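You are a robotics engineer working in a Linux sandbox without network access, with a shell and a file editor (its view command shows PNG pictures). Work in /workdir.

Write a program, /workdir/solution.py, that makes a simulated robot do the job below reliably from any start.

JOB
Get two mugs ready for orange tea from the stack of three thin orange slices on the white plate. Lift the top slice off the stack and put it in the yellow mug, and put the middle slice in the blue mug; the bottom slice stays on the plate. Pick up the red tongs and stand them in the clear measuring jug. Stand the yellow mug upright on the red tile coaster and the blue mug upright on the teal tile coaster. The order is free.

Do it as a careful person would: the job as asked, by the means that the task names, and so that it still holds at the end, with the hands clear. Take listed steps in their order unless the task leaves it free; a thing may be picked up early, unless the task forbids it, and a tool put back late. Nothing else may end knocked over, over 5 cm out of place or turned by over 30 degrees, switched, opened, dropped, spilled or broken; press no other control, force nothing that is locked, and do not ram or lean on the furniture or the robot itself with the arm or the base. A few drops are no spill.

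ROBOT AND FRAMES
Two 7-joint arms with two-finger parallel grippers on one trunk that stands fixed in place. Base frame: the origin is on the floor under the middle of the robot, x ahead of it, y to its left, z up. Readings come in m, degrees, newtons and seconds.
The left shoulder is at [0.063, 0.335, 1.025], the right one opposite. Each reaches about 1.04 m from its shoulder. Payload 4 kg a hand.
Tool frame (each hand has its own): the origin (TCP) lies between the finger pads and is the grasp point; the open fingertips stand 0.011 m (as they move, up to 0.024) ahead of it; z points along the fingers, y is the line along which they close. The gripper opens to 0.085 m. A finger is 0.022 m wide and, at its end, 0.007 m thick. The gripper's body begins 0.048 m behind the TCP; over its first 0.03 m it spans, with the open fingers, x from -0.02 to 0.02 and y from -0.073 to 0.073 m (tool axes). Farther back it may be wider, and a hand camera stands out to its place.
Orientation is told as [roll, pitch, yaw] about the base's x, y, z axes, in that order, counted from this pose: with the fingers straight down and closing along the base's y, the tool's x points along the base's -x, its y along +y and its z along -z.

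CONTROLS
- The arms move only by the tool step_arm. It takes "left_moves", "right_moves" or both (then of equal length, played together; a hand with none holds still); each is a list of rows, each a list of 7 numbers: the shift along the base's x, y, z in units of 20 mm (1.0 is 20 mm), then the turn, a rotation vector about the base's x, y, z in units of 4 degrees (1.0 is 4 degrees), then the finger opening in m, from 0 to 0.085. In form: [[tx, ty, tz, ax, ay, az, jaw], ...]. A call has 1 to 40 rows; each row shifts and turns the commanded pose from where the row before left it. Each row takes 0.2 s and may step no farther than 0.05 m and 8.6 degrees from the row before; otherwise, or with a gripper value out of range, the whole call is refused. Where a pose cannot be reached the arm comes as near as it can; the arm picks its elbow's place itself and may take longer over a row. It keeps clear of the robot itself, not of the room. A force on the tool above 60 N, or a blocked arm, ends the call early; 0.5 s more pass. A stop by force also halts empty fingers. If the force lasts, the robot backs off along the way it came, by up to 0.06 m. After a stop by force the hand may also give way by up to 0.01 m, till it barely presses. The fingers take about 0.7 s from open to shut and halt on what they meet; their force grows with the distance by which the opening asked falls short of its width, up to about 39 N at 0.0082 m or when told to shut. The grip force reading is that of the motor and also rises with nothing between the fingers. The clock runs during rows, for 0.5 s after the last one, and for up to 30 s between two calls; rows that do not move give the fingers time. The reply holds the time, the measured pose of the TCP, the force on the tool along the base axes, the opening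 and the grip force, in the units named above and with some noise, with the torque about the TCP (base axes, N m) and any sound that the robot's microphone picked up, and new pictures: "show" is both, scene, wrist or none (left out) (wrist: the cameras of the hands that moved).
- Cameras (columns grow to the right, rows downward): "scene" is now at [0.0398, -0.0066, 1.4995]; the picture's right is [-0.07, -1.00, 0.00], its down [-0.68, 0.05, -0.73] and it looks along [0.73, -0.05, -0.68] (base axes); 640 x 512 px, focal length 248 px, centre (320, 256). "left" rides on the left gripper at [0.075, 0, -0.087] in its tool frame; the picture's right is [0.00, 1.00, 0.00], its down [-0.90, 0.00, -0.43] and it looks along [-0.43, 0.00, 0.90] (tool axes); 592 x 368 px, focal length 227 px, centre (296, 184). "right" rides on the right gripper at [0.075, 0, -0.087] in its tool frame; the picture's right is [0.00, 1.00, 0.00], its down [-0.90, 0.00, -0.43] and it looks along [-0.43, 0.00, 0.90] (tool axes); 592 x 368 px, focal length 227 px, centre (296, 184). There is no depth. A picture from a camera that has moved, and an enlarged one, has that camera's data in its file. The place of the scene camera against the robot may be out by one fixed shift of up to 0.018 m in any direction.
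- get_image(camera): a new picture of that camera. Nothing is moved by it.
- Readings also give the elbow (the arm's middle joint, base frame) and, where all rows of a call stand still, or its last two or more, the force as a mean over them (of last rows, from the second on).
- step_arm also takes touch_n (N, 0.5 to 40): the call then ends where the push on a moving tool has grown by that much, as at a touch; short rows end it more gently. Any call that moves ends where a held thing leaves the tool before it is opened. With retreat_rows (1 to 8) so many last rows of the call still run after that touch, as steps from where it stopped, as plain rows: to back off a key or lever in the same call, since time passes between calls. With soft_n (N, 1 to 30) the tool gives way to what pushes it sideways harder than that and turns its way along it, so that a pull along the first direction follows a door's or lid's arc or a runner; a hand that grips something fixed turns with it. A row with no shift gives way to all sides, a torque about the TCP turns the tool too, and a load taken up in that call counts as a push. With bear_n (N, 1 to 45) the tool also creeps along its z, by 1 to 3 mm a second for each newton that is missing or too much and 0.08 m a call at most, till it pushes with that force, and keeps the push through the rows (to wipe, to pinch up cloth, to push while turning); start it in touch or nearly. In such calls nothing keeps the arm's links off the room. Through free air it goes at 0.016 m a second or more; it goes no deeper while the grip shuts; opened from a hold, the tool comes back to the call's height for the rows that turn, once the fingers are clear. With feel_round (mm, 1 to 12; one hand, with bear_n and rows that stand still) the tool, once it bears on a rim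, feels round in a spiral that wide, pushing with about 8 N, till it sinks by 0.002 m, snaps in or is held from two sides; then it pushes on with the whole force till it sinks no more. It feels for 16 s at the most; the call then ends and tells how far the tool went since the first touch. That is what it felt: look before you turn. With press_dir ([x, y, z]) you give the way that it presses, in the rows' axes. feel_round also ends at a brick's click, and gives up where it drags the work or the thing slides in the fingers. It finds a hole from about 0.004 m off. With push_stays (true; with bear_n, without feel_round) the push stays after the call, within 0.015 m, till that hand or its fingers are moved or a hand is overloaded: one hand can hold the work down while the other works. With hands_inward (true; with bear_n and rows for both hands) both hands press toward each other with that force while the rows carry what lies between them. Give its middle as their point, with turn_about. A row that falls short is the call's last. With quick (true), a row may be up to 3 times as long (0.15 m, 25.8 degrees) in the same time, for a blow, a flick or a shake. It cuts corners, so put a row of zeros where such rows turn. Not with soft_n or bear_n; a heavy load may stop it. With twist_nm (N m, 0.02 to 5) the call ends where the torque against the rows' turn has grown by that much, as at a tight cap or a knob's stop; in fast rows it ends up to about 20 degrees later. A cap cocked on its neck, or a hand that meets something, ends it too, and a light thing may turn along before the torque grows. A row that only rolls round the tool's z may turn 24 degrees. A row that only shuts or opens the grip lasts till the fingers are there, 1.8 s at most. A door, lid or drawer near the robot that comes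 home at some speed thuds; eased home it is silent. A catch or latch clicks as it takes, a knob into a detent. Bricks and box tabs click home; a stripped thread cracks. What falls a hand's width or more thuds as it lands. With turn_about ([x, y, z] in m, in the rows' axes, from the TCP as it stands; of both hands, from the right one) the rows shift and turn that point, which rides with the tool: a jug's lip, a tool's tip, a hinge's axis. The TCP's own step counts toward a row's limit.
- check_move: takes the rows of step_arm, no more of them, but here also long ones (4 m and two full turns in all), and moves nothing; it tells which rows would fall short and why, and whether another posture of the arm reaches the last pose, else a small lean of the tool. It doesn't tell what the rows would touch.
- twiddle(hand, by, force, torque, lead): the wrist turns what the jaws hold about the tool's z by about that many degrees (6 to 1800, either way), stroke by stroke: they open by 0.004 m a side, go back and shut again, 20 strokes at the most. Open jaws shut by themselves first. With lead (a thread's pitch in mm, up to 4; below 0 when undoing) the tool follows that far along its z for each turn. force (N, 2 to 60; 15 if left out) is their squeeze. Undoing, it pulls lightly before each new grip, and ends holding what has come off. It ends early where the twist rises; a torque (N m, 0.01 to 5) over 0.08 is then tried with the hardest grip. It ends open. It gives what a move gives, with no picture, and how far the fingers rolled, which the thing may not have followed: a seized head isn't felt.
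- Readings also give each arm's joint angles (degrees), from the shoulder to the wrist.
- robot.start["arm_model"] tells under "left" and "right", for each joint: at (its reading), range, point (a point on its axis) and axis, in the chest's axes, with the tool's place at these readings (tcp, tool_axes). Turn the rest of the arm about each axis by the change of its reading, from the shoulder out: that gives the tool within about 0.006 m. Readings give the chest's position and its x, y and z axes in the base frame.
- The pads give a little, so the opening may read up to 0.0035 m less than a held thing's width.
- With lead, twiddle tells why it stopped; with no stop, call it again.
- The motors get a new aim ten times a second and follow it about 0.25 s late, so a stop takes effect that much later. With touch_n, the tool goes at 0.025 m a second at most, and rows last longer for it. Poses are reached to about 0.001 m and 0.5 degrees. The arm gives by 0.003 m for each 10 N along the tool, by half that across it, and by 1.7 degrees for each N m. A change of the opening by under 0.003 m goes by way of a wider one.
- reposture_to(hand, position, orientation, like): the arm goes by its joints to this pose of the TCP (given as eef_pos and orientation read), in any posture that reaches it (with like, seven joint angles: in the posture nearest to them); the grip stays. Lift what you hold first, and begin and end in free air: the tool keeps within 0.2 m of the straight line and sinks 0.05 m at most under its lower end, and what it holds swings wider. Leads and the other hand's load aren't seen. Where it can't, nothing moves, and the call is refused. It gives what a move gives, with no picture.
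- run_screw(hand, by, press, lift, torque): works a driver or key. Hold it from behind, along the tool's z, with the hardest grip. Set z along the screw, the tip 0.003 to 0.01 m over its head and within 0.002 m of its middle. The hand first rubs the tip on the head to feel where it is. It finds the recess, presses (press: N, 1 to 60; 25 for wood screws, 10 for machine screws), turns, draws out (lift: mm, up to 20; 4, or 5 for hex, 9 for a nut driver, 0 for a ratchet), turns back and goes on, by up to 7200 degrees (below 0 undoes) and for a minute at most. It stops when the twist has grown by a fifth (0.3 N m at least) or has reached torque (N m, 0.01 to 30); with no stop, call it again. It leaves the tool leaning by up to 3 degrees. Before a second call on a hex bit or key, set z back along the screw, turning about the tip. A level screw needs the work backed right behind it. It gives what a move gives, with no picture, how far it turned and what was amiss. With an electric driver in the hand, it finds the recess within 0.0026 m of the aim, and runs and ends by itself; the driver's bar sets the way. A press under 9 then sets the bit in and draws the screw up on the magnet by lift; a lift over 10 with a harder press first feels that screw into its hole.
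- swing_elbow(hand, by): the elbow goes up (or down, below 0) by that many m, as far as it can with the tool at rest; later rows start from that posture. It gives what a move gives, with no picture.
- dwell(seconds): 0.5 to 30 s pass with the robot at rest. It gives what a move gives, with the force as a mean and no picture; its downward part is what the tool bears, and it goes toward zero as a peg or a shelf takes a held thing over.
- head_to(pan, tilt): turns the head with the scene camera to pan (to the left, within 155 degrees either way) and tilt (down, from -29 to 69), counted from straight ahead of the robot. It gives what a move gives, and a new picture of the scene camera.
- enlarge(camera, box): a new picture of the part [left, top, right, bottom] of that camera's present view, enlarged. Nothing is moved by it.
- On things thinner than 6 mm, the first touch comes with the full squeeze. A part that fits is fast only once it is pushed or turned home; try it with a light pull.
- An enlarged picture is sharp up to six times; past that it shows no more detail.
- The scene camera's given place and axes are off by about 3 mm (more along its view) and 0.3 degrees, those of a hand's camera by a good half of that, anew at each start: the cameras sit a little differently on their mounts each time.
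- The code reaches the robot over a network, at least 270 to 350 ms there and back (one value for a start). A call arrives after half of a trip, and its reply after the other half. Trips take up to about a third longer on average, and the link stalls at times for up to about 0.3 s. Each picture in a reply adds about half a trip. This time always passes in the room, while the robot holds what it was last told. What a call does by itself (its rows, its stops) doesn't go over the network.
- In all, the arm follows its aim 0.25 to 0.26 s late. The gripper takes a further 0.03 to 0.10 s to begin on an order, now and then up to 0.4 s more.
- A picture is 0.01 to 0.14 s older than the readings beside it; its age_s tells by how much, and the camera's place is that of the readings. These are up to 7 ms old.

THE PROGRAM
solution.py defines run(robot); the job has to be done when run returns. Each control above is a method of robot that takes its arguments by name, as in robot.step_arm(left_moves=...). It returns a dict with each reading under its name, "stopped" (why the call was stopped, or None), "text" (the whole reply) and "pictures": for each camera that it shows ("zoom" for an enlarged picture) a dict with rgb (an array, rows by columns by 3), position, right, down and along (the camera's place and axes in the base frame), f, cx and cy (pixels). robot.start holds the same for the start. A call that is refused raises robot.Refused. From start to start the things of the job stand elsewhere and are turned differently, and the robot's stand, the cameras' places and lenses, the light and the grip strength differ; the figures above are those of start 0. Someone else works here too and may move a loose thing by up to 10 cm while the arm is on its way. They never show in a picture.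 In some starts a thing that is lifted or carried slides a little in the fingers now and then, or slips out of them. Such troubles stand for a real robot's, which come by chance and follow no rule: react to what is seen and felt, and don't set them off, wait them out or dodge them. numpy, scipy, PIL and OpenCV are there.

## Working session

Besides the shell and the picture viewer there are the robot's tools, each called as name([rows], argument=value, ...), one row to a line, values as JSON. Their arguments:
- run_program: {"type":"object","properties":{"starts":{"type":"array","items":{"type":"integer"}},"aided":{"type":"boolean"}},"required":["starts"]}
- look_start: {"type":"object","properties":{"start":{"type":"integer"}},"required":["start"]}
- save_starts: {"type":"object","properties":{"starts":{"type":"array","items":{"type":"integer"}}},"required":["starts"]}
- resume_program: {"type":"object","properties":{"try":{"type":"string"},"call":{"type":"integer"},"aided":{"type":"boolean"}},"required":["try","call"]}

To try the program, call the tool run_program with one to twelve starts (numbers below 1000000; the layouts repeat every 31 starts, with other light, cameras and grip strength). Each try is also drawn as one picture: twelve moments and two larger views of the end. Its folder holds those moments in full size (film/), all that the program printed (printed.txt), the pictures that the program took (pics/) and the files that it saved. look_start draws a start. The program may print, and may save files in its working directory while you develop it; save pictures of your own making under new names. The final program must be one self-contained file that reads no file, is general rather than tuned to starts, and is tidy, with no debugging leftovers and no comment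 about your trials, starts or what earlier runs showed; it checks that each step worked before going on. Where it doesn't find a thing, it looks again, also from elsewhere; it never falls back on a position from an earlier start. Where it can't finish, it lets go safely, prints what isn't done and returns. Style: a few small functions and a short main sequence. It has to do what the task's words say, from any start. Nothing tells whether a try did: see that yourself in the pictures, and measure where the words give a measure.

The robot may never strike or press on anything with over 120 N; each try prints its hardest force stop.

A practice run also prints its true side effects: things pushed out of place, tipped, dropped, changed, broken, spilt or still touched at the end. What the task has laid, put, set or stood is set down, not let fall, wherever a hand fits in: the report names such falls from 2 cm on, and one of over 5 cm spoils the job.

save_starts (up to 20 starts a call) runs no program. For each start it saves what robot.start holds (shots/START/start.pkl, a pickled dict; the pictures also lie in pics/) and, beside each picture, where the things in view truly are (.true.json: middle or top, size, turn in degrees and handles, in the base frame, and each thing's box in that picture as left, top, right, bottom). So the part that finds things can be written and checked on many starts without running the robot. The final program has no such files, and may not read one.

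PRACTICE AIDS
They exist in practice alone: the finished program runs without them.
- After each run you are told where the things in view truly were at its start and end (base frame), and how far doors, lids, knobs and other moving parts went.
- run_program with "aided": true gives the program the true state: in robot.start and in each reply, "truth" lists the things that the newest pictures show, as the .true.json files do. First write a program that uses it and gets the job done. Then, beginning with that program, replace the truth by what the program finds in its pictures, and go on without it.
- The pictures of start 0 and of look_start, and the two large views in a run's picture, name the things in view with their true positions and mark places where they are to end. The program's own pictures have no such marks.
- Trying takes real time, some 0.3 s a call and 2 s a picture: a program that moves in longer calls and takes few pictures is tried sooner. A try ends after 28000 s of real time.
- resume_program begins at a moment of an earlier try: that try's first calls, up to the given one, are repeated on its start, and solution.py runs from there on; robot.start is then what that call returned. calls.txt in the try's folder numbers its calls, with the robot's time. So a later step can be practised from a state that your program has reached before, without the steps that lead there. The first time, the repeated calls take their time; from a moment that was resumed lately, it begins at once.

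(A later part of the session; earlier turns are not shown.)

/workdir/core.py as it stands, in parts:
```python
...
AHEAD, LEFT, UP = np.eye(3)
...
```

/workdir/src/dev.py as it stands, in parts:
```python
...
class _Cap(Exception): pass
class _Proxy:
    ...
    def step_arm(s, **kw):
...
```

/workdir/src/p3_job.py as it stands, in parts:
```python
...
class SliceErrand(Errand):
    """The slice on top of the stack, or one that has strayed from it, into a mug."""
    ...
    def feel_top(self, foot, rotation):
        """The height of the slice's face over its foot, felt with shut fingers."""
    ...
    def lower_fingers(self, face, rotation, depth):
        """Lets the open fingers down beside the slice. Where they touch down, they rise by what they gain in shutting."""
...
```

```bash
cd /workdir && cat runs/033_start132/printed.txt; sed -n 15,26p runs/033_start132/calls.txt | cut -c1-400; python3 lg.py 033_start132 28 70 -b | cut -c1-200
```

```text
Not done: nothing
15 60.4 s step_arm
16 62.2 s step_arm
17 64.9 s step_arm
18 66.5 s step_arm
19 67.9 s step_arm
20 70.1 s step_arm
21 71.5 s step_arm
22 73.0 s step_arm
23 74.9 s step_arm
24 82.0 s step_arm
25 83.0 s step_arm
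26 87.0 s step_arm
 V rim_match 0.32
 T orange slice [0.451, -0.01, 0.885] yaw 87.0 tilt 0 [0.881, 0.889] tool [1.2 3.5 107.6]
 V ruddiness 0.99
END True
ERRAND a slice in the blue mug
 PLAN left 214.68 [ 0.501 -0.408 0.912] az-60 t30 xaz-60 0.6s
 PLAN right 0.38 [ 0.502 -0.41 0.909] az0 t0 xaz45 0.6s
 PLAN right 0.38 [ 0.502 -0.41 0.909] az0 t0 xaz45 0.6s
 PLAN right 0.38 [ 0.502 -0.41 0.909] az0 t0 xaz45 0.6s
47 t151 r 25 touch [ 0.503 -0.411 0.92 ] err [1.8 -1.3 22.1] jaw 0.000 w 0.0000 g 29 F [1 -1 1] TOUCH r15
 TOP 0.0209 [ 0.5027 -0.4102]
 T orange slice [0.503, -0.411, 0.916] yaw 90.0 tilt 0 [0.912, 0.92] tool [-0.2 0.2 16.1]
 PLACE [ 0.496 -0.118 0.991] az0 t0 xaz45 0.0s
 T orange slice [0.606, -0.114, 0.996] yaw 90.0 tilt 0 [0.992, 1.0] tool [0.5 -0.3 16.4]
 PLACE [ 0.496 -0.118 0.991] az0 t0 xaz45 0.0s
 T orange slice [0.496, -0.117, 0.994] yaw 90.0 tilt 0 [0.99, 0.998] tool [0.4 0.2 16.2]
 T orange slice [0.496, -0.118, 0.974] yaw 90.0 tilt 0 [0.97, 0.978] tool [0.2 -0.1 16.6]
 V rim_match 0.34
 T orange slice [0.497, -0.121, 0.885] yaw 90.0 tilt 0 [0.881, 0.889] tool [-1.1 2.8 105.8]
 V ruddiness 0.81
END True
ERRAND the yellow mug on the red coaster
 PLAN left 1.80 [ 0.448 -0.011 0.945] az-120 t35 xaz-120 0.2s
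 PLAN right 0.84 [ 0.448 -0.011 0.945] az84 t35 xaz84 0.2s
```

```bash
cd /workdir && for r in 011 012 013 014 015 016 019 020 021 022; do echo "== $r"; ls runs/${r}_start46 | tr '\n' ' '; echo; cat runs/${r}_start46/printed.txt | head -40 | cut -c1-220; done
```

```text
== 011
calls.txt film film.png printed.txt solution.py 
clock: 143.3
left_eef_pos: [0.5009, 0.8501, 1.2209]
left_orientation: [-0.1, 54.8, -130.4]
left_force: [-0.2, -0.4, -0.2]
left_wrist_torque: [-0.01, -0.02, 0.01]
left_width: 0.085
left_gripper_force: 0.1
left_joint angles: [-52.8, 16.2, -4.1, 79.4, 2.6, 29.7, -1.8]
left_elbow: [0.1269, 0.423, 1.4258]
right_eef_pos: [0.5586, -0.3326, 0.9099]
right_orientation: [-0.1, 0.0, -120.0]
right_force: [-0.6, -0.4, 0.9]
right_wrist_torque: [0.01, -0.01, -0.02]
right_width: 0.0806
right_gripper_force: 0.0
right_joint angles: [-9.4, 33.9, -14.3, 87.1, 9.0, 60.2, 52.9]
right_elbow: [0.2902, -0.3718, 1.371]

== 012
calls.txt film film.png printed.txt solution.py 
[0.052, 0.052] 145.7 0.054 7.3 [-0.1, 0.0, 1.7] None []
[0.052, 0.052] 146.9 0.054 7.2 [0.4, -0.4, 3.0] None []
[0.052, 0.052] 148.2 0.054 6.7 [0.1, -0.4, 1.5] None []
== 013
calls.txt film film.png printed.txt solution.py 
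147.4 [0.5589, -0.3327, 0.9351] 0.0538 6.7 [-0.6, -0.4, 0.7] None
== 014
calls.txt film film.png printed.txt solution.py 
[0.06] 144.6 0.0602 0.0 [0.0, -0.4, 0.1] [0.5587, -0.3326, 0.91] None []
[0.057] 146.6 0.0602 0.0 [-0.5, 0.0, 0.2] [0.5587, -0.3326, 0.9104] stopped in row 1 (right hand): the held thing left the tool; the commanded pose is now the measured one []
[0.054] 147.7 0.0545 5.0 [0.2, -0.3, 1.3] [0.5589, -0.3328, 0.9103] None []
[0.051] 148.7 0.053 9.8 [-1.1, -0.1, 0.7] [0.5589, -0.3327, 0.9105] None []
[0.048] 150.5 0.0502 12.1 [-0.5, -0.6, 0.2] [0.559, -0.3327, 0.911] None []
[0.08] 151.9 0.0805 0.1 [-0.4, 0.2, 0.2] [0.5589, -0.3327, 0.91] None []
== 015
calls.txt film film.png printed.txt solution.py 
[0.05, 0.05] 145.7 0.0522 10.6 [0.1, 1.4, 0.6] [0.5591, -0.3327, 0.9105] None []
[0.05, 0.05] 146.9 0.0522 10.7 [0.1, 0.4, 0.5] [0.559, -0.3327, 0.9105] None []
[0.08] 148.4 0.0806 0.1 [-0.2, -0.4, 0.1] [0.5591, -0.3327, 0.9096] None []
== 016
calls.txt film film.png printed.txt solution.py 
0.058 0 [0.892, 0.884] 144.8 0.0586 0.6 [0.1, -0.4, 0.2] [0.5588, -0.3326, 0.9101] None []
0.058 0.25 [0.913, 0.884] 146.5 0.0586 0.8 [0.0, 0.9, 0.0] [0.5589, -0.3327, 0.9307] None []
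0.058 -0.25 [0.892, 0.884] 148.1 0.0586 0.8 [0.0, -0.2, -0.2] [0.5596, -0.3333, 0.9098] None []
0.08 0 [0.892, 0.884] 149.3 0.0801 0.1 [0.1, -0.4, -0.9] [0.5597, -0.3325, 0.9101] None []
0.057 0 [0.892, 0.884] 150.8 0.0575 2.4 [-0.7, -0.5, 1.0] [0.5597, -0.3325, 0.9102] None []
0.057 0.25 [0.912, 0.884] 152.5 0.0575 1.9 [-0.2, 0.1, 0.5] [0.559, -0.3328, 0.93] None []
0.057 -0.25 [0.892, 0.884] 154.2 0.0575 2.0 [-0.7, -0.3, -1.2] [0.5593, -0.3321, 0.9103] None []
0.08 0 [0.892, 0.884] 155.5 0.0802 0.1 [-0.3, -0.2, 0.4] [0.5593, -0.3321, 0.9107] None []
0.056 0 [0.892, 0.884] 157.1 0.0566 3.7 [-0.5, -0.2, 0.5] [0.5594, -0.3322, 0.9108] None []
0.056 0.25 [0.913, 0.884] 158.8 0.0566 3.8 [0.3, 0.0, 0.7] [0.5585, -0.3326, 0.9314] None []
0.056 -0.25 [0.892, 0.884] 160.4 0.0566 3.5 [-1.1, -0.5, 3.0] [0.5594, -0.3321, 0.9107] None []
0.08 0 [0.892, 0.884] 161.7 0.0804 0.1 [0.3, -0.2, -0.2] [0.5592, -0.3321, 0.9096] None []
0.055 0 [0.892, 0.884] 163.6 0.0561 6.1 [-0.6, -0.5, 0.5] [0.5595, -0.3322, 0.9102] None []
0.055 0.25 [0.912, 0.884] 165.2 0.0561 6.2 [-0.3, -0.1, 0.0] [0.5595, -0.3326, 0.9307] None []
0.055 -0.25 [0.893, 0.884] 166.9 0.0561 6.2 [-0.5, 0.3, 0.1] [0.559, -0.3328, 0.9107] None []
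0.08 0 [0.892, 0.884] 168.3 0.0805 0.0 [0.5, -0.1, 0.1] [0.5591, -0.3333, 0.9108] None []
0.054 0 [0.892, 0.884] 170.7 0.058 0.2 [-0.1, -0.3, -0.1] [0.559, -0.3334, 0.9099] stopped in row 2 (right hand): the held thing left the tool; the commanded pose is now the measured one []
0.054 0.25 [0.892, 0.884] 172.4 0.054 0.1 [0.6, 0.1, 0.5] [0.5595, -0.3335, 0.929] None []
0.054 -0.25 [0.892, 0.884] 174.1 0.054 0.1 [0.9, -0.2, -1.0] [0.5597, -0.3331, 0.9095] None []
0.08 0 [0.892, 0.884] 175.3 0.0799 0.2 [-0.2, 0.5, -0.4] [0.5597, -0.3331, 0.9107] None []
0.053 0 [0.892, 0.884] 176.8 0.0534 1.7 [-0.5, -1.2, -0.3] [0.5597, -0.3331, 0.9105] None []
0.053 0.25 [0.911, 0.884] 178.4 0.0534 1.1 [-0.4, -0.4, -0.4] [0.5588, -0.3335, 0.9296] None []
0.053 -0.25 [0.892, 0.884] 180.1 0.0534 1.0 [0.1, -0.1, 1.4] [0.5597, -0.3332, 0.9099] None []
0.08 0 [0.892, 0.884] 181.6 0.0805 0.1 [0.2, -0.1, 0.4] [0.5594, -0.3332, 0.9096] None []
0.08 0 [0.892, 0.884] 182.6 0.0805 0.0 [-1.1, 0.6, -0.1] [0.5594, -0.3332, 0.9097] None []
== 019
calls.txt crush.png film film.png pics printed.txt solution.py 
0.08 0 144.4 0.0806 0.1 [0.0, -0.4, 0.1] 0.91  [([0.56, -0.332, 0.892], [0.06, 0.06, 0.008], 0)] []
0.057 0 147.0 0.0566 3.9 [0.2, 0.1, 0.2] 0.9103  [([0.559, -0.332, 0.892], [0.06, 0.06, 0.008], 0)] []
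0.046 0 149.7 0.0486 12.7 [-0.4, -0.4, 2.7] 0.9109  [([0.559, -0.332, 0.892], [0.06, 0.06, 0.008], 0)] []
0.08 0 151.9 0.0806 0.1 [-0.6, -0.6, -0.6] 0.91  [([0.56, -0.332, 0.892], [0.06, 0.06, 0.008], 0)] []
0.08 0 153.6 0.0806 0.0 [0.3, -0.3, 0.0] 0.91  [([0.56, -0.332, 0.892], [0.06, 0.06, 0.008], 0)] []
[{'name': 'orange slice', 'centre': [0.56, -0.332, 0.892], 'size': [0.06, 0.06, 0.008], 'yaw': 91.0, 'tilt': 0, 'foot_top_z': [0.888, 0.896]}, {'name': 'orange slice', 'centre': [0.56, -0.332, 0.884], 'size': [0.06, 0.06
0.06 0 155.3 0.0608 0.0 [0.1, -0.7, -0.5] 0.91  [([0.56, -0.332, 0.892], [0.06, 0.06, 0.008], 0)] []
0.07 0 156.5 0.071 0.0 [0.4, -0.7, -0.7] 0.91  [([0.56, -0.332, 0.892], [0.06, 0.06, 0.008], 0)] []
0.056 0 157.8 0.0556 0.0 [-0.1, 0.1, 0.0] 0.91  [([0.56, -0.332, 0.892], [0.06, 0.06, 0.008], 0)] []
0.07 0 159.0 0.071 0.0 [0.8, -0.3, 0.1] 0.91  [([0.56, -0.332, 0.892], [0.06, 0.06, 0.008], 0)] []
0.052 0 160.2 0.0518 1.1 [-0.1, -0.2, 0.5] 0.91  [([0.56, -0.332, 0.892], [0.06, 0.06, 0.008], 0)] []
0.07 0 161.5 0.0702 0.0 [-0.2, -0.2, 0.1] 0.91  [([0.56, -0.332, 0.892], [0.06, 0.06, 0.008], 0)] []
0.048 0 162.9 0.0496 5.1 [0.9, 0.4, 1.1] 0.9102  [([0.56, -0.332, 0.892], [0.06, 0.06, 0.008], 0)] []
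0.07 0 164.2 0.0704 0.1 [-0.4, 0.6, -0.3] 0.9101  [([0.559, -0.332, 0.892], [0.06, 0.06, 0.008], 0)] []
== 020
calls.txt film film.png printed.txt solution.py 
0.9189 55.8/3.9 55.9/3.5 56.0/4.1 56.4/3.0 56.3/3.5
0.9169 56.0/4.3 56.2/4.2 56.4/4.1 58.3/0.1L 56.1/0.1
0.916 56.1/0.0 55.9/0.0 56.0/0.0 56.2/0.0 56.0/0.1
0.9153 56.0/0.2 55.8/0.1 56.2/0.0 55.9/0.1 55.9/0.0
0.9149 54.7/2.6 55.6/0.7 55.7/0.2 57.6/0.0L 56.3/0.8
== 021
calls.txt film film.png printed.txt solution.py 
0.9171 1.6s 57.4/1.7L 59.1/0.1L 56.8/0.0 56.6/1.0 56.8/0.8 56.9/0.3 56.7/0.7 56.8/0.8
0.9171 1.8s 56.9/0.3 56.8/0.7 56.5/0.2 57.3/0.1 56.8/0.0 56.7/1.3 56.8/0.5 56.6/0.6
0.9172 1.7s 56.8/0.2 56.6/0.6 56.9/1.0 56.6/1.1 56.9/0.9 56.9/0.2 57.0/0.0 57.2/0.0
0.9172 1.7s 56.7/1.3 56.7/1.5 57.1/0.0 56.9/0.7 56.9/0.8 57.0/0.0 56.9/1.8 57.1/0.1
0.9172 1.7s 56.6/0.4 57.1/0.0 57.1/1.3 56.9/0.2 57.0/0.7 57.0/0.4 56.6/0.2 56.9/1.4
== 022
calls.txt film film.png printed.txt solution.py 
0.9166 56.1/5.9 56.2/3.2 56.3/3.3 56.3/4.0 56.1/5.1 56.9/3.0 56.5/3.2 56.4/4.0 56.3/3.8 56.3/4.5 58.0/0.1L again 56.5/1.3
0.9171 52.6/25.0 55.7/1.3 again 56.0/1.4
0.9169 56.6/0.9 again 55.1/3.3
```

```bash
cd /workdir && for r in 014 016 019 020 021 022; do echo "== $r"; tail -25 runs/${r}_start46/solution.py | cut -c1-220; done; grep -h "w 0.0000" runs/028_start40/log.txt runs/018_start46/log.txt runs/018_start37/log.txt runs/030_start65/log.txt runs/030_start80/log.txt | grep -o "g [0-9]*" | tr '\n' ' '
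```

```text
== 014
def run(robot):
    def g(jaws, dz=0):
        o = robot.step_arm(right_moves=[[0,0,dz,0,0,0,j] for j in jaws])
        print(jaws, o["clock"], o["right_width"], o["right_gripper_force"], o["right_force"], o["right_eef_pos"], o["stopped"], [l for l in o["text"].split("\n") if "heard" in l])
    for j in (0.060, 0.057, 0.054, 0.051, 0.048):
        g([j])
    g([0.08])
== 016
def run(robot):
    def g(jaws, dz=0):
        o = robot.step_arm(right_moves=[[0,0,dz,0,0,0,j] for j in jaws])
        print(jaws[0], dz, [t["centre"][2] for t in o.get("truth",[]) if "slice" in t["name"]], o["clock"], o["right_width"], o["right_gripper_force"], o["right_force"], o["right_eef_pos"], o["stopped"], [l for l in o["t
    for j in (0.058, 0.057, 0.056, 0.055, 0.054, 0.053):
        g([j]*2); g([j]*4, 0.25); g([j]*4, -0.25); g([0.08])
    g([0.08])
== 019
import cv2, numpy as np
def run(robot):
    def g(jaws, dz=0, **k):
        o = robot.step_arm(right_moves=[[0,0,dz,0,0,0,j] for j in jaws], **k)
        print(jaws[0], dz, o["clock"], o["right_width"], o["right_gripper_force"], o["right_force"], o["right_eef_pos"][2], (o["stopped"] or "")[:30], [(t["centre"], t["size"], t["tilt"]) for t in o.get("truth", []) if "
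        return o
    ims = []
    def shot():
        ims.append(cv2.resize(robot.enlarge(camera="right", box=[196, 110, 396, 270])["pictures"]["zoom"]["rgb"], (700, 560)))
    g([0.08], show="wrist"); shot()
    g([0.057]*2); shot()
    g([0.046]*2); shot()
    g([0.08]*2); shot()
    cv2.imwrite("crush.png", np.vstack([np.hstack(ims[:2]), np.hstack(ims[2:])])[..., ::-1])
    print([t for t in g([0.08], show="wrist")["truth"] if "slice" in t["name"]])
    for j in (0.060, 0.056, 0.052, 0.048):
        g([j]); g([0.07])
== 020
def run(robot):
    def g(jaws, dz=0):
        return robot.step_arm(right_moves=[[0,0,dz/20/len(jaws),0,0,0,j] for j in jaws])
    for dz in (2.5, -1.5, -1, -1, -1):
        g([0.066]*2, dz)
        out = []
        for i in range(5):
            o = g([0.0555]*2)
            out.append("%.1f/%.1f%s" % (o["right_width"]*1000, o["right_gripper_force"], "L" if o["stopped"] else ""))
            g([0.066]*2)
        print(o["right_eef_pos"][2], *out)
    g([0.08])
== 021
def run(robot):
    def g(jaws, dz=0):
        return robot.step_arm(right_moves=[[0,0,dz/20/len(jaws),0,0,0,j] for j in jaws])
    g([0.066]*2, 0.5)
    for k in range(5):
        out = []
        for i in range(8):
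            t = g([0.0658])["clock"]
            o = g([0.0627, 0.0596, 0.0565, 0.0565])
            out.append("%.1f/%.1f%s" % (o["right_width"]*1000, o["right_gripper_force"], "L" if o["stopped"] else ""))
        print(o["right_eef_pos"][2], "%.1fs" % (o["clock"] - t), *out)
    g([0.08])
== 022
def run(robot):
    def g(jaws, dz=0, turn=0):
        return robot.step_arm(right_moves=[[0,0,dz/20/len(jaws),0,0,turn/4/len(jaws),j] for j in jaws])
    g([0.08]*2, 0.5)
    for k in range(3):
        out = []
        for i in range(16):
            o = g([0.0555]*2)
            out.append("%.1f/%.1f%s" % (o["right_width"]*1000, o["right_gripper_force"], "L" if o["stopped"] else ""))
            if o["stopped"] or o["right_gripper_force"] < 1.5:
                g([0.08]); o = g([0.0555]*2)
                out.append("again %.1f/%.1f%s" % (o["right_width"]*1000, o["right_gripper_force"], "L" if o["stopped"] else ""))
                break
            g([0.08])
        print(o["right_eef_pos"][2], *out)
        g([0.08]); g([0.08]*12, 0, (-90, 45, 0)[k])
g 17 g 14 g 18 g 19 g 15 g 20 g 19 g 19 g 19 g 20 g 14 g 19 g 32 g 31 g 32 g 33 g 31 g 33 g 18 g 14 g 19 g 18 g 14 g 18 g 36 g 35 g 36 g 34 g 35 g 34 g 30 g 29 g 30 g 30 g 27 g 30 
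```

```bash
cd /workdir && python3 lg.py 018_start46 16 24 -f | cut -c1-170; grep -h "jaw 0.000 w 0.07" runs/018_start46/log.txt | head -3 | cut -c1-140; cp solution.py solution_dev_033.py
cat > solution.py <<'E'
def run(robot):
    def g(jaws, dz=0):
        return robot.step_arm(right_moves=[[0,0,dz/20/len(jaws),0,0,0,j] for j in jaws])
    def s(o, t): return "%.2f:%.1f/%.1f%s" % (o["clock"] - t, o["right_width"]*1000, o["right_gripper_force"], "L" if o["stopped"] else "")
    print(robot.check_move(right_moves=[[0,0,0,0,0,0,.08]]).keys())
    sign = 1
    for i in range(30):
        t = g([0.085], -0.1)["clock"]
        t = robot.dwell(seconds=0.5)["clock"]
        out = [s(g([0.0555], 0.1), t)]
        for k in range(3):
            o = robot.check_move(right_moves=[[0,0,0,0,0,0,.0555]])
            if "right_width" not in o: o = robot.dwell(seconds=0.5)
            out.append(s(o, t))
        print(*out)
    g([0.08])
E
```

```text
16 t59 r 2 [ 0.561 -0.333 0.936] err [1.0 -0.1 0.0] jaw 0.080 w 0.0800 g 0 F [0 0 -0] J [-15 34 -23 84 14 65 34]
17 t62 r 9 touch [ 0.559 -0.333 0.92 ] err [0.1 -0.2 -0.1] jaw 0.080 w 0.0800 g 0 F [-1 -0 0] J [-15 34 -23 86 14 62 34]
18 t63 r 3 touch [ 0.56 -0.333 0.916] err [0.3 -0.0 -0.3] jaw 0.080 w 0.0800 g 0 F [0 0 0] J [-14 35 -23 86 14 62 34]
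19 t65 r 2 [ 0.56 -0.333 0.916] err [0.3 -0.0 -0.3] jaw 0.066 w 0.0663 g 0 F [-1 -0 -1] J [-14 35 -23 86 14 62 34]
20 t67 r 2 [ 0.56 -0.333 0.916] err [0.2 -0.0 -0.8] jaw 0.056 w 0.0585 g 0 F [0 -0 -0] J [-14 35 -23 86 14 62 34] stopped in row 2 (right hand): the held thing left the t
21 t69 r 2 [ 0.56 -0.333 0.916] err [0.1 0.2 0.1] jaw 0.052 w 0.0535 g 0 F [0 1 0] J [-14 35 -23 86 14 62 34] stopped in row 2 (right hand): the held thing left the tool
22 t70 r 5 [ 0.56 -0.332 0.916] err [-0.3 0.1 -24.8] jaw 0.052 w 0.0525 g 1 F [-0 1 1] J [-14 35 -23 86 14 62 34] stopped in row 1 (right hand): the held thing left the t
TROUBLE the right arm fell short or was stopped: stopped in row 1 (right hand): the held thing left the tool
23 t73 r 2 [ 0.56 -0.332 0.917] err [-0.2 0.1 1.1] jaw 0.080 w 0.0803 g 0 F [-0 -0 0] J [-14 35 -23 86 14 62 34]
24 t76 r 12 [ 0.507 -0.385 0.993] err [0.1 0.1 1.5] jaw 0.080 w 0.0803 g 0 F [1 -1 0] J [-24 24 -24 88 10 70 43]
 PLACE [0.512 0.152 0.995] az45 t8 xaz45 0.0s
112 t329 l 2  [ 0.445 -0.062  0.951] err [-0.8 0.5 -0.0] jaw 0.000 w 0.0797 g 41 F [-0 0 -0] J [5 34 -27 102 -47 40 106] 
113 t331 l 6  [ 0.446 -0.063  0.99 ] err [0.1 -0.0 -0.9] jaw 0.000 w 0.0797 g 41 F [0 -1 -2] J [6 30 -26 99 -44 45 100] 
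114 t335 l 14  [ 0.712 -0.059  0.988] err [-1.0 -0.3 -1.6] jaw 0.000 w 0.0797 g 41 F [-0 1 -3] J [19 43 -4 71 -41 35 64] 
```

resume_program(try="018_start46", call=18, aided=true)

```text
start 46: the program ran to its end; ended at 346 s after 272 calls; force stops 0; side effects: none; picture: runs/034_start46/film.png
truly, at the start (base frame, m): orange slice middle [0.56, -0.332, 0.9], turned 90.0 degrees; mug middle [0.532, 0.154, 0.92], turned -7.0 degrees; orange slice middle [0.56, -0.332, 0.892], turned 90.0 degrees; mug middle [0.446, -0.081, 0.92], turned -87.0 degrees; tongs middle [0.718, 0.426, 0.89], turned 107.0 degrees; measuring jug middle [0.517, 0.408, 0.947], turned -71.0 degrees; tile coaster middle [0.77, 0.092, 0.879], turned -48.0 degrees; tile coaster middle [0.857, -0.055, 0.879], turned -162.0 degrees; fruit plate middle [0.577, -0.302, 0.884], turned 90.0 degrees; orange slice middle [0.56, -0.332, 0.884], turned 90.0 degrees
truly, at the end (base frame, m): orange slice middle [0.561, -0.334, 0.9], turned 90.0 degrees; mug middle [0.532, 0.154, 0.92], turned -7.0 degrees; orange slice middle [0.559, -0.332, 0.892], turned 90.0 degrees; mug middle [0.446, -0.081, 0.92], turned -87.0 degrees; tongs middle [0.718, 0.426, 0.89], turned 107.0 degrees; measuring jug middle [0.517, 0.408, 0.947], turned -71.0 degrees; tile coaster middle [0.77, 0.092, 0.879], turned -48.0 degrees; tile coaster middle [0.857, -0.055, 0.879], turned -162.0 degrees; orange slice middle [0.559, -0.332, 0.884], turned 90.0 degrees; fruit plate middle [0.577, -0.302, 0.884], turned 90.0 degrees; repellent bottle middle [0.58, 0.735, 0.953], turned 16.0 degrees; candle jar lid middle [0.675, 0.72, 0.97], turned 90.0 degrees; hand gel bottle middle [0.585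, 0.66, 0.975], turned -18.0 degrees; citronella candle jar middle [0.675, 0.72, 0.925], turned 90.0 degrees; tea tin lid middle [0.652, 0.64, 0.948], turned 90.0 degrees; cutlery top drawer middle [0.651, -0.522, 0.59], slid to 0.0 (shut 0.0, open 0.425)
truly, parts that move: cutlery top drawer slides from 0 (shut) to 425 (open) mm: 0 at the start, 0 to 0 on the way, 0 at the end
dict_keys(['stopped', 'text', 'every row is in reach', 'truth', 'pictures'])
1.70:56.3/4.9 3.40:56.3/4.7 5.20:56.3/5.0 6.90:56.3/4.8
1.60:56.4/4.2 3.30:56.4/4.6 5.00:56.4/4.7 6.70:56.4/4.4
1.50:56.1/5.4 3.10:56.1/5.7 4.80:56.1/6.0 6.50:56.1/5.9
1.40:56.2/3.9 3.10:56.2/4.1 4.80:56.2/3.9 6.50:56.2/3.3
1.40:56.4/3.7 3.10:56.4/4.0 4.80:56.4/3.7 6.50:56.4/3.3
1.50:56.3/3.9 3.20:56.3/4.0 4.90:56.3/3.5 6.50:56.3/3.8
1.70:56.5/4.2 3.40:56.5/4.9 5.10:56.5/4.2 6.80:56.5/4.3
1.70:56.4/4.3 3.30:56.4/4.2 5.00:56.4/5.0 6.70:56.4/4.7
2.30:58.4/0.2L 4.10:55.9/1.1 5.80:55.5/1.7 7.50:55.5/0.7
1.50:56.2/0.8 3.30:55.5/1.0 5.00:56.1/0.5 6.60:55.5/1.5
1.40:55.9/1.3 3.10:55.6/1.2 4.80:55.6/1.3 6.50:56.0/0.8
1.40:56.2/1.2 3.10:55.5/0.9 4.80:55.5/1.2 6.40:56.0/1.3
1.40:56.0/1.0 3.20:55.6/1.8 4.90:55.6/1.5 6.60:55.6/0.8
1.50:55.6/0.8 3.20:55.8/1.6 4.90:55.5/0.8 6.50:55.5/1.5
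1.40:55.3/1.0 3.20:56.0/1.6 4.80:56.0/1.0 6.60:56.0/1.0
1.20:56.6/1.8 2.90:56.6/0.9 4.60:55.6/0.4 6.30:55.6/0.7
1.50:55.2/1.3 3.20:55.2/1.1 4.90:55.2/1.1 6.60:56.0/1.4
1.50:55.5/1.3 3.20:56.1/1.3 4.90:56.1/1.1 6.60:55.9/1.1
1.40:55.9/1.2 3.20:55.7/1.5 5.00:56.1/1.0 6.70:56.1/1.0
1.40:55.6/1.9 3.10:55.6/1.0 4.80:55.6/1.1 6.60:56.0/0.6
1.50:55.6/1.1 3.20:55.8/1.3 4.90:55.8/1.0 6.60:55.8/1.4
1.40:55.7/1.2 3.20:55.7/1.7 4.90:55.7/1.5 6.60:55.7/1.4
1.40:55.5/1.3 3.10:55.5/1.3 4.90:55.5/0.6 6.60:55.8/1.3
1.20:55.5/0.8 3.00:55.5/1.6 4.60:56.1/0.9 6.40:55.5/1.5
1.40:55.9/1.0 3.20:55.8/0.7 4.90:55.9/1.6 6.60:55.6/0.9
1.40:55.7/2.0 3.10:55.7/0.6 4.80:55.7/1.1 6.50:55.7/0.8
1.40:55.6/1.4 3.10:55.6/1.7 4.80:55.6/0.7 6.60:55.6/1.2
1.50:55.6/1.2 3.20:55.6/1.2 4.90:55.6/1.1 6.60:55.6/1.3
1.60:55.5/1.9 3.40:55.5/1.4 5.10:55.5/1.0 6.80:55.5/0.7
1.40:55.5/0.8 3.10:55.5/0.9 4.80:55.5/1.7 6.50:55.5/1.2
```

```bash
cd /workdir; grep -h "jaw 0.066" runs/0[1-3]*/log.txt | grep -c . ; grep -H "jaw 0.066" runs/0[1-3]*/log.txt | grep stopped | cut -c1-200 | head; grep -h "jaw 0.066" runs/0[1-3]*/log.txt | grep -o "w 0.0[0-9][0-9]" | sort | uniq -c
cat > solution.py <<'E'
import numpy as np
def run(robot):
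    def g(jaws, dz=0):
        return robot.step_arm(right_moves=[[0,0,dz/20/len(jaws),0,0,0,j/1000] for j in jaws])
    def s(o, t): return "%.1f:%.1f/%.1f%s" % (o["clock"] - t, o["right_width"]*1000, o["right_gripper_force"], "L" if o["stopped"] else "")
    c = 58.5
    for d0 in (3.5, 2, 5):
        out = []
        for i in range(24):
            t = g([c + d0])["clock"]
            o = g([c - 2.5] * 2)
            out.append(s(o, t))
            if o["stopped"] or o["right_gripper_force"] < 1.6:
                c -= 1; out.append("c=%.1f" % c)
        print("d0", d0, *out)
    g([80])
E
```

```text
93
      1 w 0.064
     42 w 0.065
    141 w 0.066
      2 w 0.067
```

resume_program(try="018_start46", call=18, aided=true)

```text
start 46: the program ran to its end; ended at 269 s after 145 calls; force stops 0; side effects: slice broken; picture: runs/035_start46/film.png
truly, at the start (base frame, m): orange slice middle [0.56, -0.332, 0.9], turned 90.0 degrees; mug middle [0.532, 0.154, 0.92], turned -7.0 degrees; orange slice middle [0.56, -0.332, 0.892], turned 90.0 degrees; mug middle [0.446, -0.081, 0.92], turned -87.0 degrees; tongs middle [0.718, 0.426, 0.89], turned 107.0 degrees; measuring jug middle [0.517, 0.408, 0.947], turned -71.0 degrees; tile coaster middle [0.77, 0.092, 0.879], turned -48.0 degrees; tile coaster middle [0.857, -0.055, 0.879], turned -162.0 degrees; fruit plate middle [0.577, -0.302, 0.884], turned 90.0 degrees; orange slice middle [0.56, -0.332, 0.884], turned 90.0 degrees
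truly, at the end (base frame, m): orange slice middle [0.562, -0.331, 0.9], turned 90.0 degrees; mug middle [0.532, 0.154, 0.92], turned -7.0 degrees; orange slice middle [0.565, -0.334, 0.892], turned 89.0 degrees; mug middle [0.446, -0.081, 0.92], turned -87.0 degrees; tongs middle [0.718, 0.426, 0.89], turned 107.0 degrees; measuring jug middle [0.517, 0.408, 0.947], turned -71.0 degrees; tile coaster middle [0.77, 0.092, 0.879], turned -48.0 degrees; tile coaster middle [0.857, -0.055, 0.879], turned -162.0 degrees; orange slice middle [0.56, -0.333, 0.884], turned 90.0 degrees; fruit plate middle [0.577, -0.302, 0.884], turned 90.0 degrees; repellent bottle middle [0.58, 0.735, 0.953], turned 16.0 degrees; candle jar lid middle [0.675, 0.72, 0.97], turned 90.0 degrees; hand gel bottle middle [0.585, 0.66, 0.975], turned -18.0 degrees; citronella candle jar middle [0.675, 0.72, 0.925], turned 90.0 degrees; tea tin lid middle [0.652, 0.64, 0.948], turned 90.0 degrees; cutlery top drawer middle [0.651, -0.522, 0.59], slid to 0.0 (shut 0.0, open 0.425)
truly, parts that move: cutlery top drawer slides from 0 (shut) to 425 (open) mm: 0 at the start, 0 to 0 on the way, 0 at the end
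d0 3.5 1.5:56.9/3.0 2.3:56.2/1.8L c=57.5 1.5:55.6/1.9 1.6:54.8/3.4 1.4:55.7/1.8 2.0:54.7/0.3L c=56.5 1.7:53.2/4.0 1.4:54.3/1.1 c=55.5 1.6:52.8/3.6 1.5:54.0/3.4 1.7:53.2/4.2 1.2:53.5/2.5 1.7:53.5/3.7 1.4:53.6/2.1 1.6:53.2/4.6 1.5:53.9/2.7 1.7:53.3/4.1 1.5:53.8/2.4 1.4:53.8/3.0 1.6:53.3/4.7 1.4:53.8/2.3 1.7:53.2/3.7 1.5:53.8/1.8 1.6:53.0/4.0
d0 2 1.4:53.7/2.7 1.6:53.1/4.4 1.4:54.2/2.3 1.6:52.9/3.5 1.3:53.7/2.7 1.7:53.3/4.1 1.3:54.1/3.0 1.7:53.1/4.1 1.4:53.9/3.0 2.0:53.2/1.4L c=54.5 1.4:52.8/1.5 c=53.5 1.6:51.7/4.6 1.7:51.6/4.2 1.7:51.7/4.3 1.3:51.4/5.6 1.5:52.1/2.5 1.5:51.9/3.3 1.3:52.0/3.2 1.6:51.5/4.2 1.9:51.9/4.5L c=52.5 1.5:52.3/0.1 c=51.5 2.0:49.6/0.9L c=50.5 1.2:47.9/4.3 1.5:48.7/2.6
d0 5 1.7:47.8/3.7 1.5:48.6/2.0 1.6:48.4/3.7 1.4:48.7/2.0 1.7:48.0/4.2 1.5:48.8/2.4 2.0:49.1/1.8L c=49.5 1.7:47.5/3.9 1.4:48.3/2.8 1.5:47.9/2.6 1.4:47.4/3.8 1.7:47.7/4.4 1.6:47.6/4.5 1.4:47.7/2.5 1.5:47.5/3.6 1.7:47.7/4.1 1.7:48.2/3.2 1.6:48.0/2.9 1.4:47.9/3.0 1.6:47.6/4.4 1.5:47.7/2.9 1.4:48.0/3.8 1.5:47.5/3.7 1.7:47.4/4.8
```

```bash
cd /workdir; python3 lg.py 026_start40 196 201 -f | cut -c1-170
cat > solution.py <<'E'
import numpy as np
def run(robot):
    def g(jaws, dz=0):
        return robot.step_arm(right_moves=[[0,0,dz/20/len(jaws),0,0,0,j/1000] for j in jaws])
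    def s(o, t): return "%.1f:%.1f/%.1f%s" % (o["clock"] - t, o["right_width"]*1000, o["right_gripper_force"], "L" if o["stopped"] else "")
    c = 58.7
    out = []
    for i in range(60):
        t = g([c + 3.7])["clock"]
        a = g([c + 0.6])
        o = g([c - 2.5])
        if a["stopped"] or a["clock"] - t > 1.85: out.append("(" + s(a, t) + ")")
        out.append(s(o, a["clock"]))
        if not o["stopped"] and o["right_gripper_force"] < 1.2:
            c -= 1; out.append("c=%.1f" % c)
    print(*out)
    g([80])
E
```

```text
196 t864 r 15 touch [ 0.503 -0.052 0.888] err [0.0 0.2 0.3] jaw 0.080 w 0.0797 g 0 F [0 1 1] J [18 40 -24 83 17 61 45]
197 t865 r 4 touch [ 0.503 -0.052 0.888] err [-0.6 1.5 4.1] jaw 0.080 w 0.0797 g 0 F [-1 0 1] J [18 40 -24 83 17 61 45] TOUCH r2
198 t866 r 2 [ 0.503 -0.052 0.896] err [0.6 0.0 0.5] jaw 0.080 w 0.0797 g 0 F [0 0 0] J [18 39 -24 83 17 61 45]
199 t869 r 2 [ 0.504 -0.052 0.894] err [0.7 -0.2 -0.8] jaw 0.056 w 0.0695 g 0 F [0 0 0] J [18 39 -24 83 17 61 45]
TROUBLE the slice is not between the fingers
200 t870 r 2 [ 0.503 -0.052 0.895] err [0.5 -0.1 0.0] jaw 0.085 w 0.0852 g 0 F [0 -2 0] J [18 39 -24 83 17 61 45]
201 t874 r 12 [ 0.502 -0.051 1.06 ] err [-0.6 0.8 0.5] jaw 0.085 w 0.0852 g 0 F [-0 0 0] J [19 32 -26 63 13 87 48]
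```

resume_program(try="018_start46", call=19, aided=true)

```text
start 46: the program ran to its end; ended at 321 s after 181 calls; force stops 0; side effects: slice broken; picture: runs/036_start46/film.png
truly, at the start (base frame, m): orange slice middle [0.56, -0.332, 0.9], turned 90.0 degrees; mug middle [0.532, 0.154, 0.92], turned -7.0 degrees; orange slice middle [0.56, -0.332, 0.892], turned 90.0 degrees; mug middle [0.446, -0.081, 0.92], turned -87.0 degrees; tongs middle [0.718, 0.426, 0.89], turned 107.0 degrees; measuring jug middle [0.517, 0.408, 0.947], turned -71.0 degrees; tile coaster middle [0.77, 0.092, 0.879], turned -48.0 degrees; tile coaster middle [0.857, -0.055, 0.879], turned -162.0 degrees; fruit plate middle [0.577, -0.302, 0.884], turned 90.0 degrees; orange slice middle [0.56, -0.332, 0.884], turned 90.0 degrees
truly, at the end (base frame, m): orange slice middle [0.564, -0.33, 0.9], turned 91.0 degrees; mug middle [0.532, 0.154, 0.92], turned -7.0 degrees; orange slice middle [0.569, -0.335, 0.892], turned 90.0 degrees; mug middle [0.446, -0.081, 0.92], turned -87.0 degrees; tongs middle [0.718, 0.426, 0.89], turned 107.0 degrees; measuring jug middle [0.517, 0.408, 0.947], turned -71.0 degrees; tile coaster middle [0.77, 0.092, 0.879], turned -48.0 degrees; tile coaster middle [0.857, -0.055, 0.879], turned -162.0 degrees; orange slice middle [0.561, -0.331, 0.884], turned 88.0 degrees; fruit plate middle [0.577, -0.302, 0.884], turned 90.0 degrees; repellent bottle middle [0.58, 0.735, 0.953], turned 16.0 degrees; candle jar lid middle [0.675, 0.72, 0.97], turned 90.0 degrees; hand gel bottle middle [0.585, 0.66, 0.975], turned -18.0 degrees; citronella candle jar middle [0.675, 0.72, 0.925], turned 90.0 degrees; tea tin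 lid middle [0.652, 0.64, 0.948], turned 90.0 degrees; cutlery top drawer middle [0.651, -0.522, 0.59], slid to 0.0 (shut 0.0, open 0.425)
truly, parts that move: cutlery top drawer slides from 0 (shut) to 425 (open) mm: 0 at the start, 0 to 0 on the way, 0 at the end
2.1:57.2/2.5L 1.5:56.9/3.1 1.9:56.3/0.1L 1.1:56.9/0.0 c=57.7 1.0:54.4/4.4 1.1:55.7/1.5 1.0:56.0/1.2 1.1:54.5/4.9 1.6:55.6/1.2 1.5:54.4/3.2 1.5:55.3/0.9 c=56.7 2.0:54.7/1.6L 1.6:55.3/1.3 1.5:55.5/0.6 c=55.7 1.6:53.8/1.8 1.2:50.9/26.5 1.5:53.5/0.1 c=54.7 1.0:51.6/4.6 1.7:52.8/1.8 1.5:51.7/3.6 1.1:50.5/22.7 1.5:52.9/0.4 c=53.7 2.0:51.2/1.1L 1.5:51.6/1.2 1.1:52.0/0.8 c=52.7 1.2:47.1/4.4 1.6:50.3/1.9 1.0:50.6/1.5 1.7:51.4/0.9 c=51.7 1.0:49.4/3.0 1.5:52.1/0.0 c=50.7 1.5:48.5/2.7 1.7:50.0/0.2 c=49.7 1.2:47.6/4.4 2.0:47.9/0.8L 1.5:47.4/1.8 1.6:48.0/1.9 1.0:47.4/2.3 1.6:46.8/4.0 1.0:47.6/1.6 1.6:48.3/0.8 c=48.7 1.5:46.7/3.1 1.6:60.1/0.2 c=47.7 1.3:45.7/5.3 2.0:46.5/4.6L 2.2:46.4/4.9L 1.6:48.0/0.7 c=46.7 1.3:42.9/31.4 1.6:52.7/0.0 c=45.7 1.8:46.4/0.1 c=44.7 1.8:43.0/23.8 1.9:56.8/0.0 c=43.7 1.8:42.7/5.9 1.9:43.1/5.0 2.3:42.7/3.6L 1.6:42.4/4.7 1.5:42.1/5.3 1.6:42.9/5.3 1.5:42.4/5.6 1.1:42.3/5.2
```

```bash
cd /workdir; cat mk.sh; ./mk.sh dev >/dev/null; cat >> solution.py <<'E'


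def _take(self):
    arm, rotation, foot = self.arm, self.grasp[:3, :3], self.foot()
    top = self.feel_top(foot, rotation)
    self.lower_fingers(foot + top * UP, rotation, self.PINCH_DEPTH)
    r, side = self.cell.robot.r, arm.side
    def g(jaws, turns=None):
        return r.step_arm(**{side + "_moves": [[0, 0, 0, 0, 0, (turns[i] if turns else 0) / 4, j / 1000] for i, j in enumerate(jaws)]})
    c, out = 59.0, []
    for i in range(48):
        v = (i + i // 6) % 6
        t = g([c + 7])["clock"]
        ask = c - (1.5, 2.5, 5, 6.5, 3.5, 3.5)[v]
        if v < 4: o = g([ask] * 2)
        elif v == 4: o = g([ask] * 4, [1, -1, -1, 1])
        else: o = g(list(np.linspace(c + 7, ask, 11)[1:]) + [ask] * 2, [1, -1, -1, 1] * 3)
        p = r.dwell(seconds=0.5)
        w, f = p[side + "_width"] * 1000, p[side + "_gripper_force"]
        out.append((v, round(c, 1), round(ask, 1), round(o["clock"] - t, 1), round(o[side + "_width"] * 1000, 1), o[side + "_gripper_force"], bool(o["stopped"]), round(w, 1), f))
        if 1.0 < f < 14: c += (0.8 if abs(w + f / 2.3 - c) > 1.2 else 0.3) * (w + f / 2.3 - c)
        elif f <= 1.0 and w < c: c = w
        _json.dump(out, open("pinch.json", "w"))
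    g([80])
    raise _Cap()
SliceErrand.take = _take
E
```

```text
#!/bin/sh
cat src/p0_head.py src/p1_vision.py src/p2_arm.py src/p3_job.py > core.py
if [ "$1" = dev ]; then cat core.py src/dev.py > solution.py; elif [ "$1" = final ]; then cp core.py solution.py; fi
```

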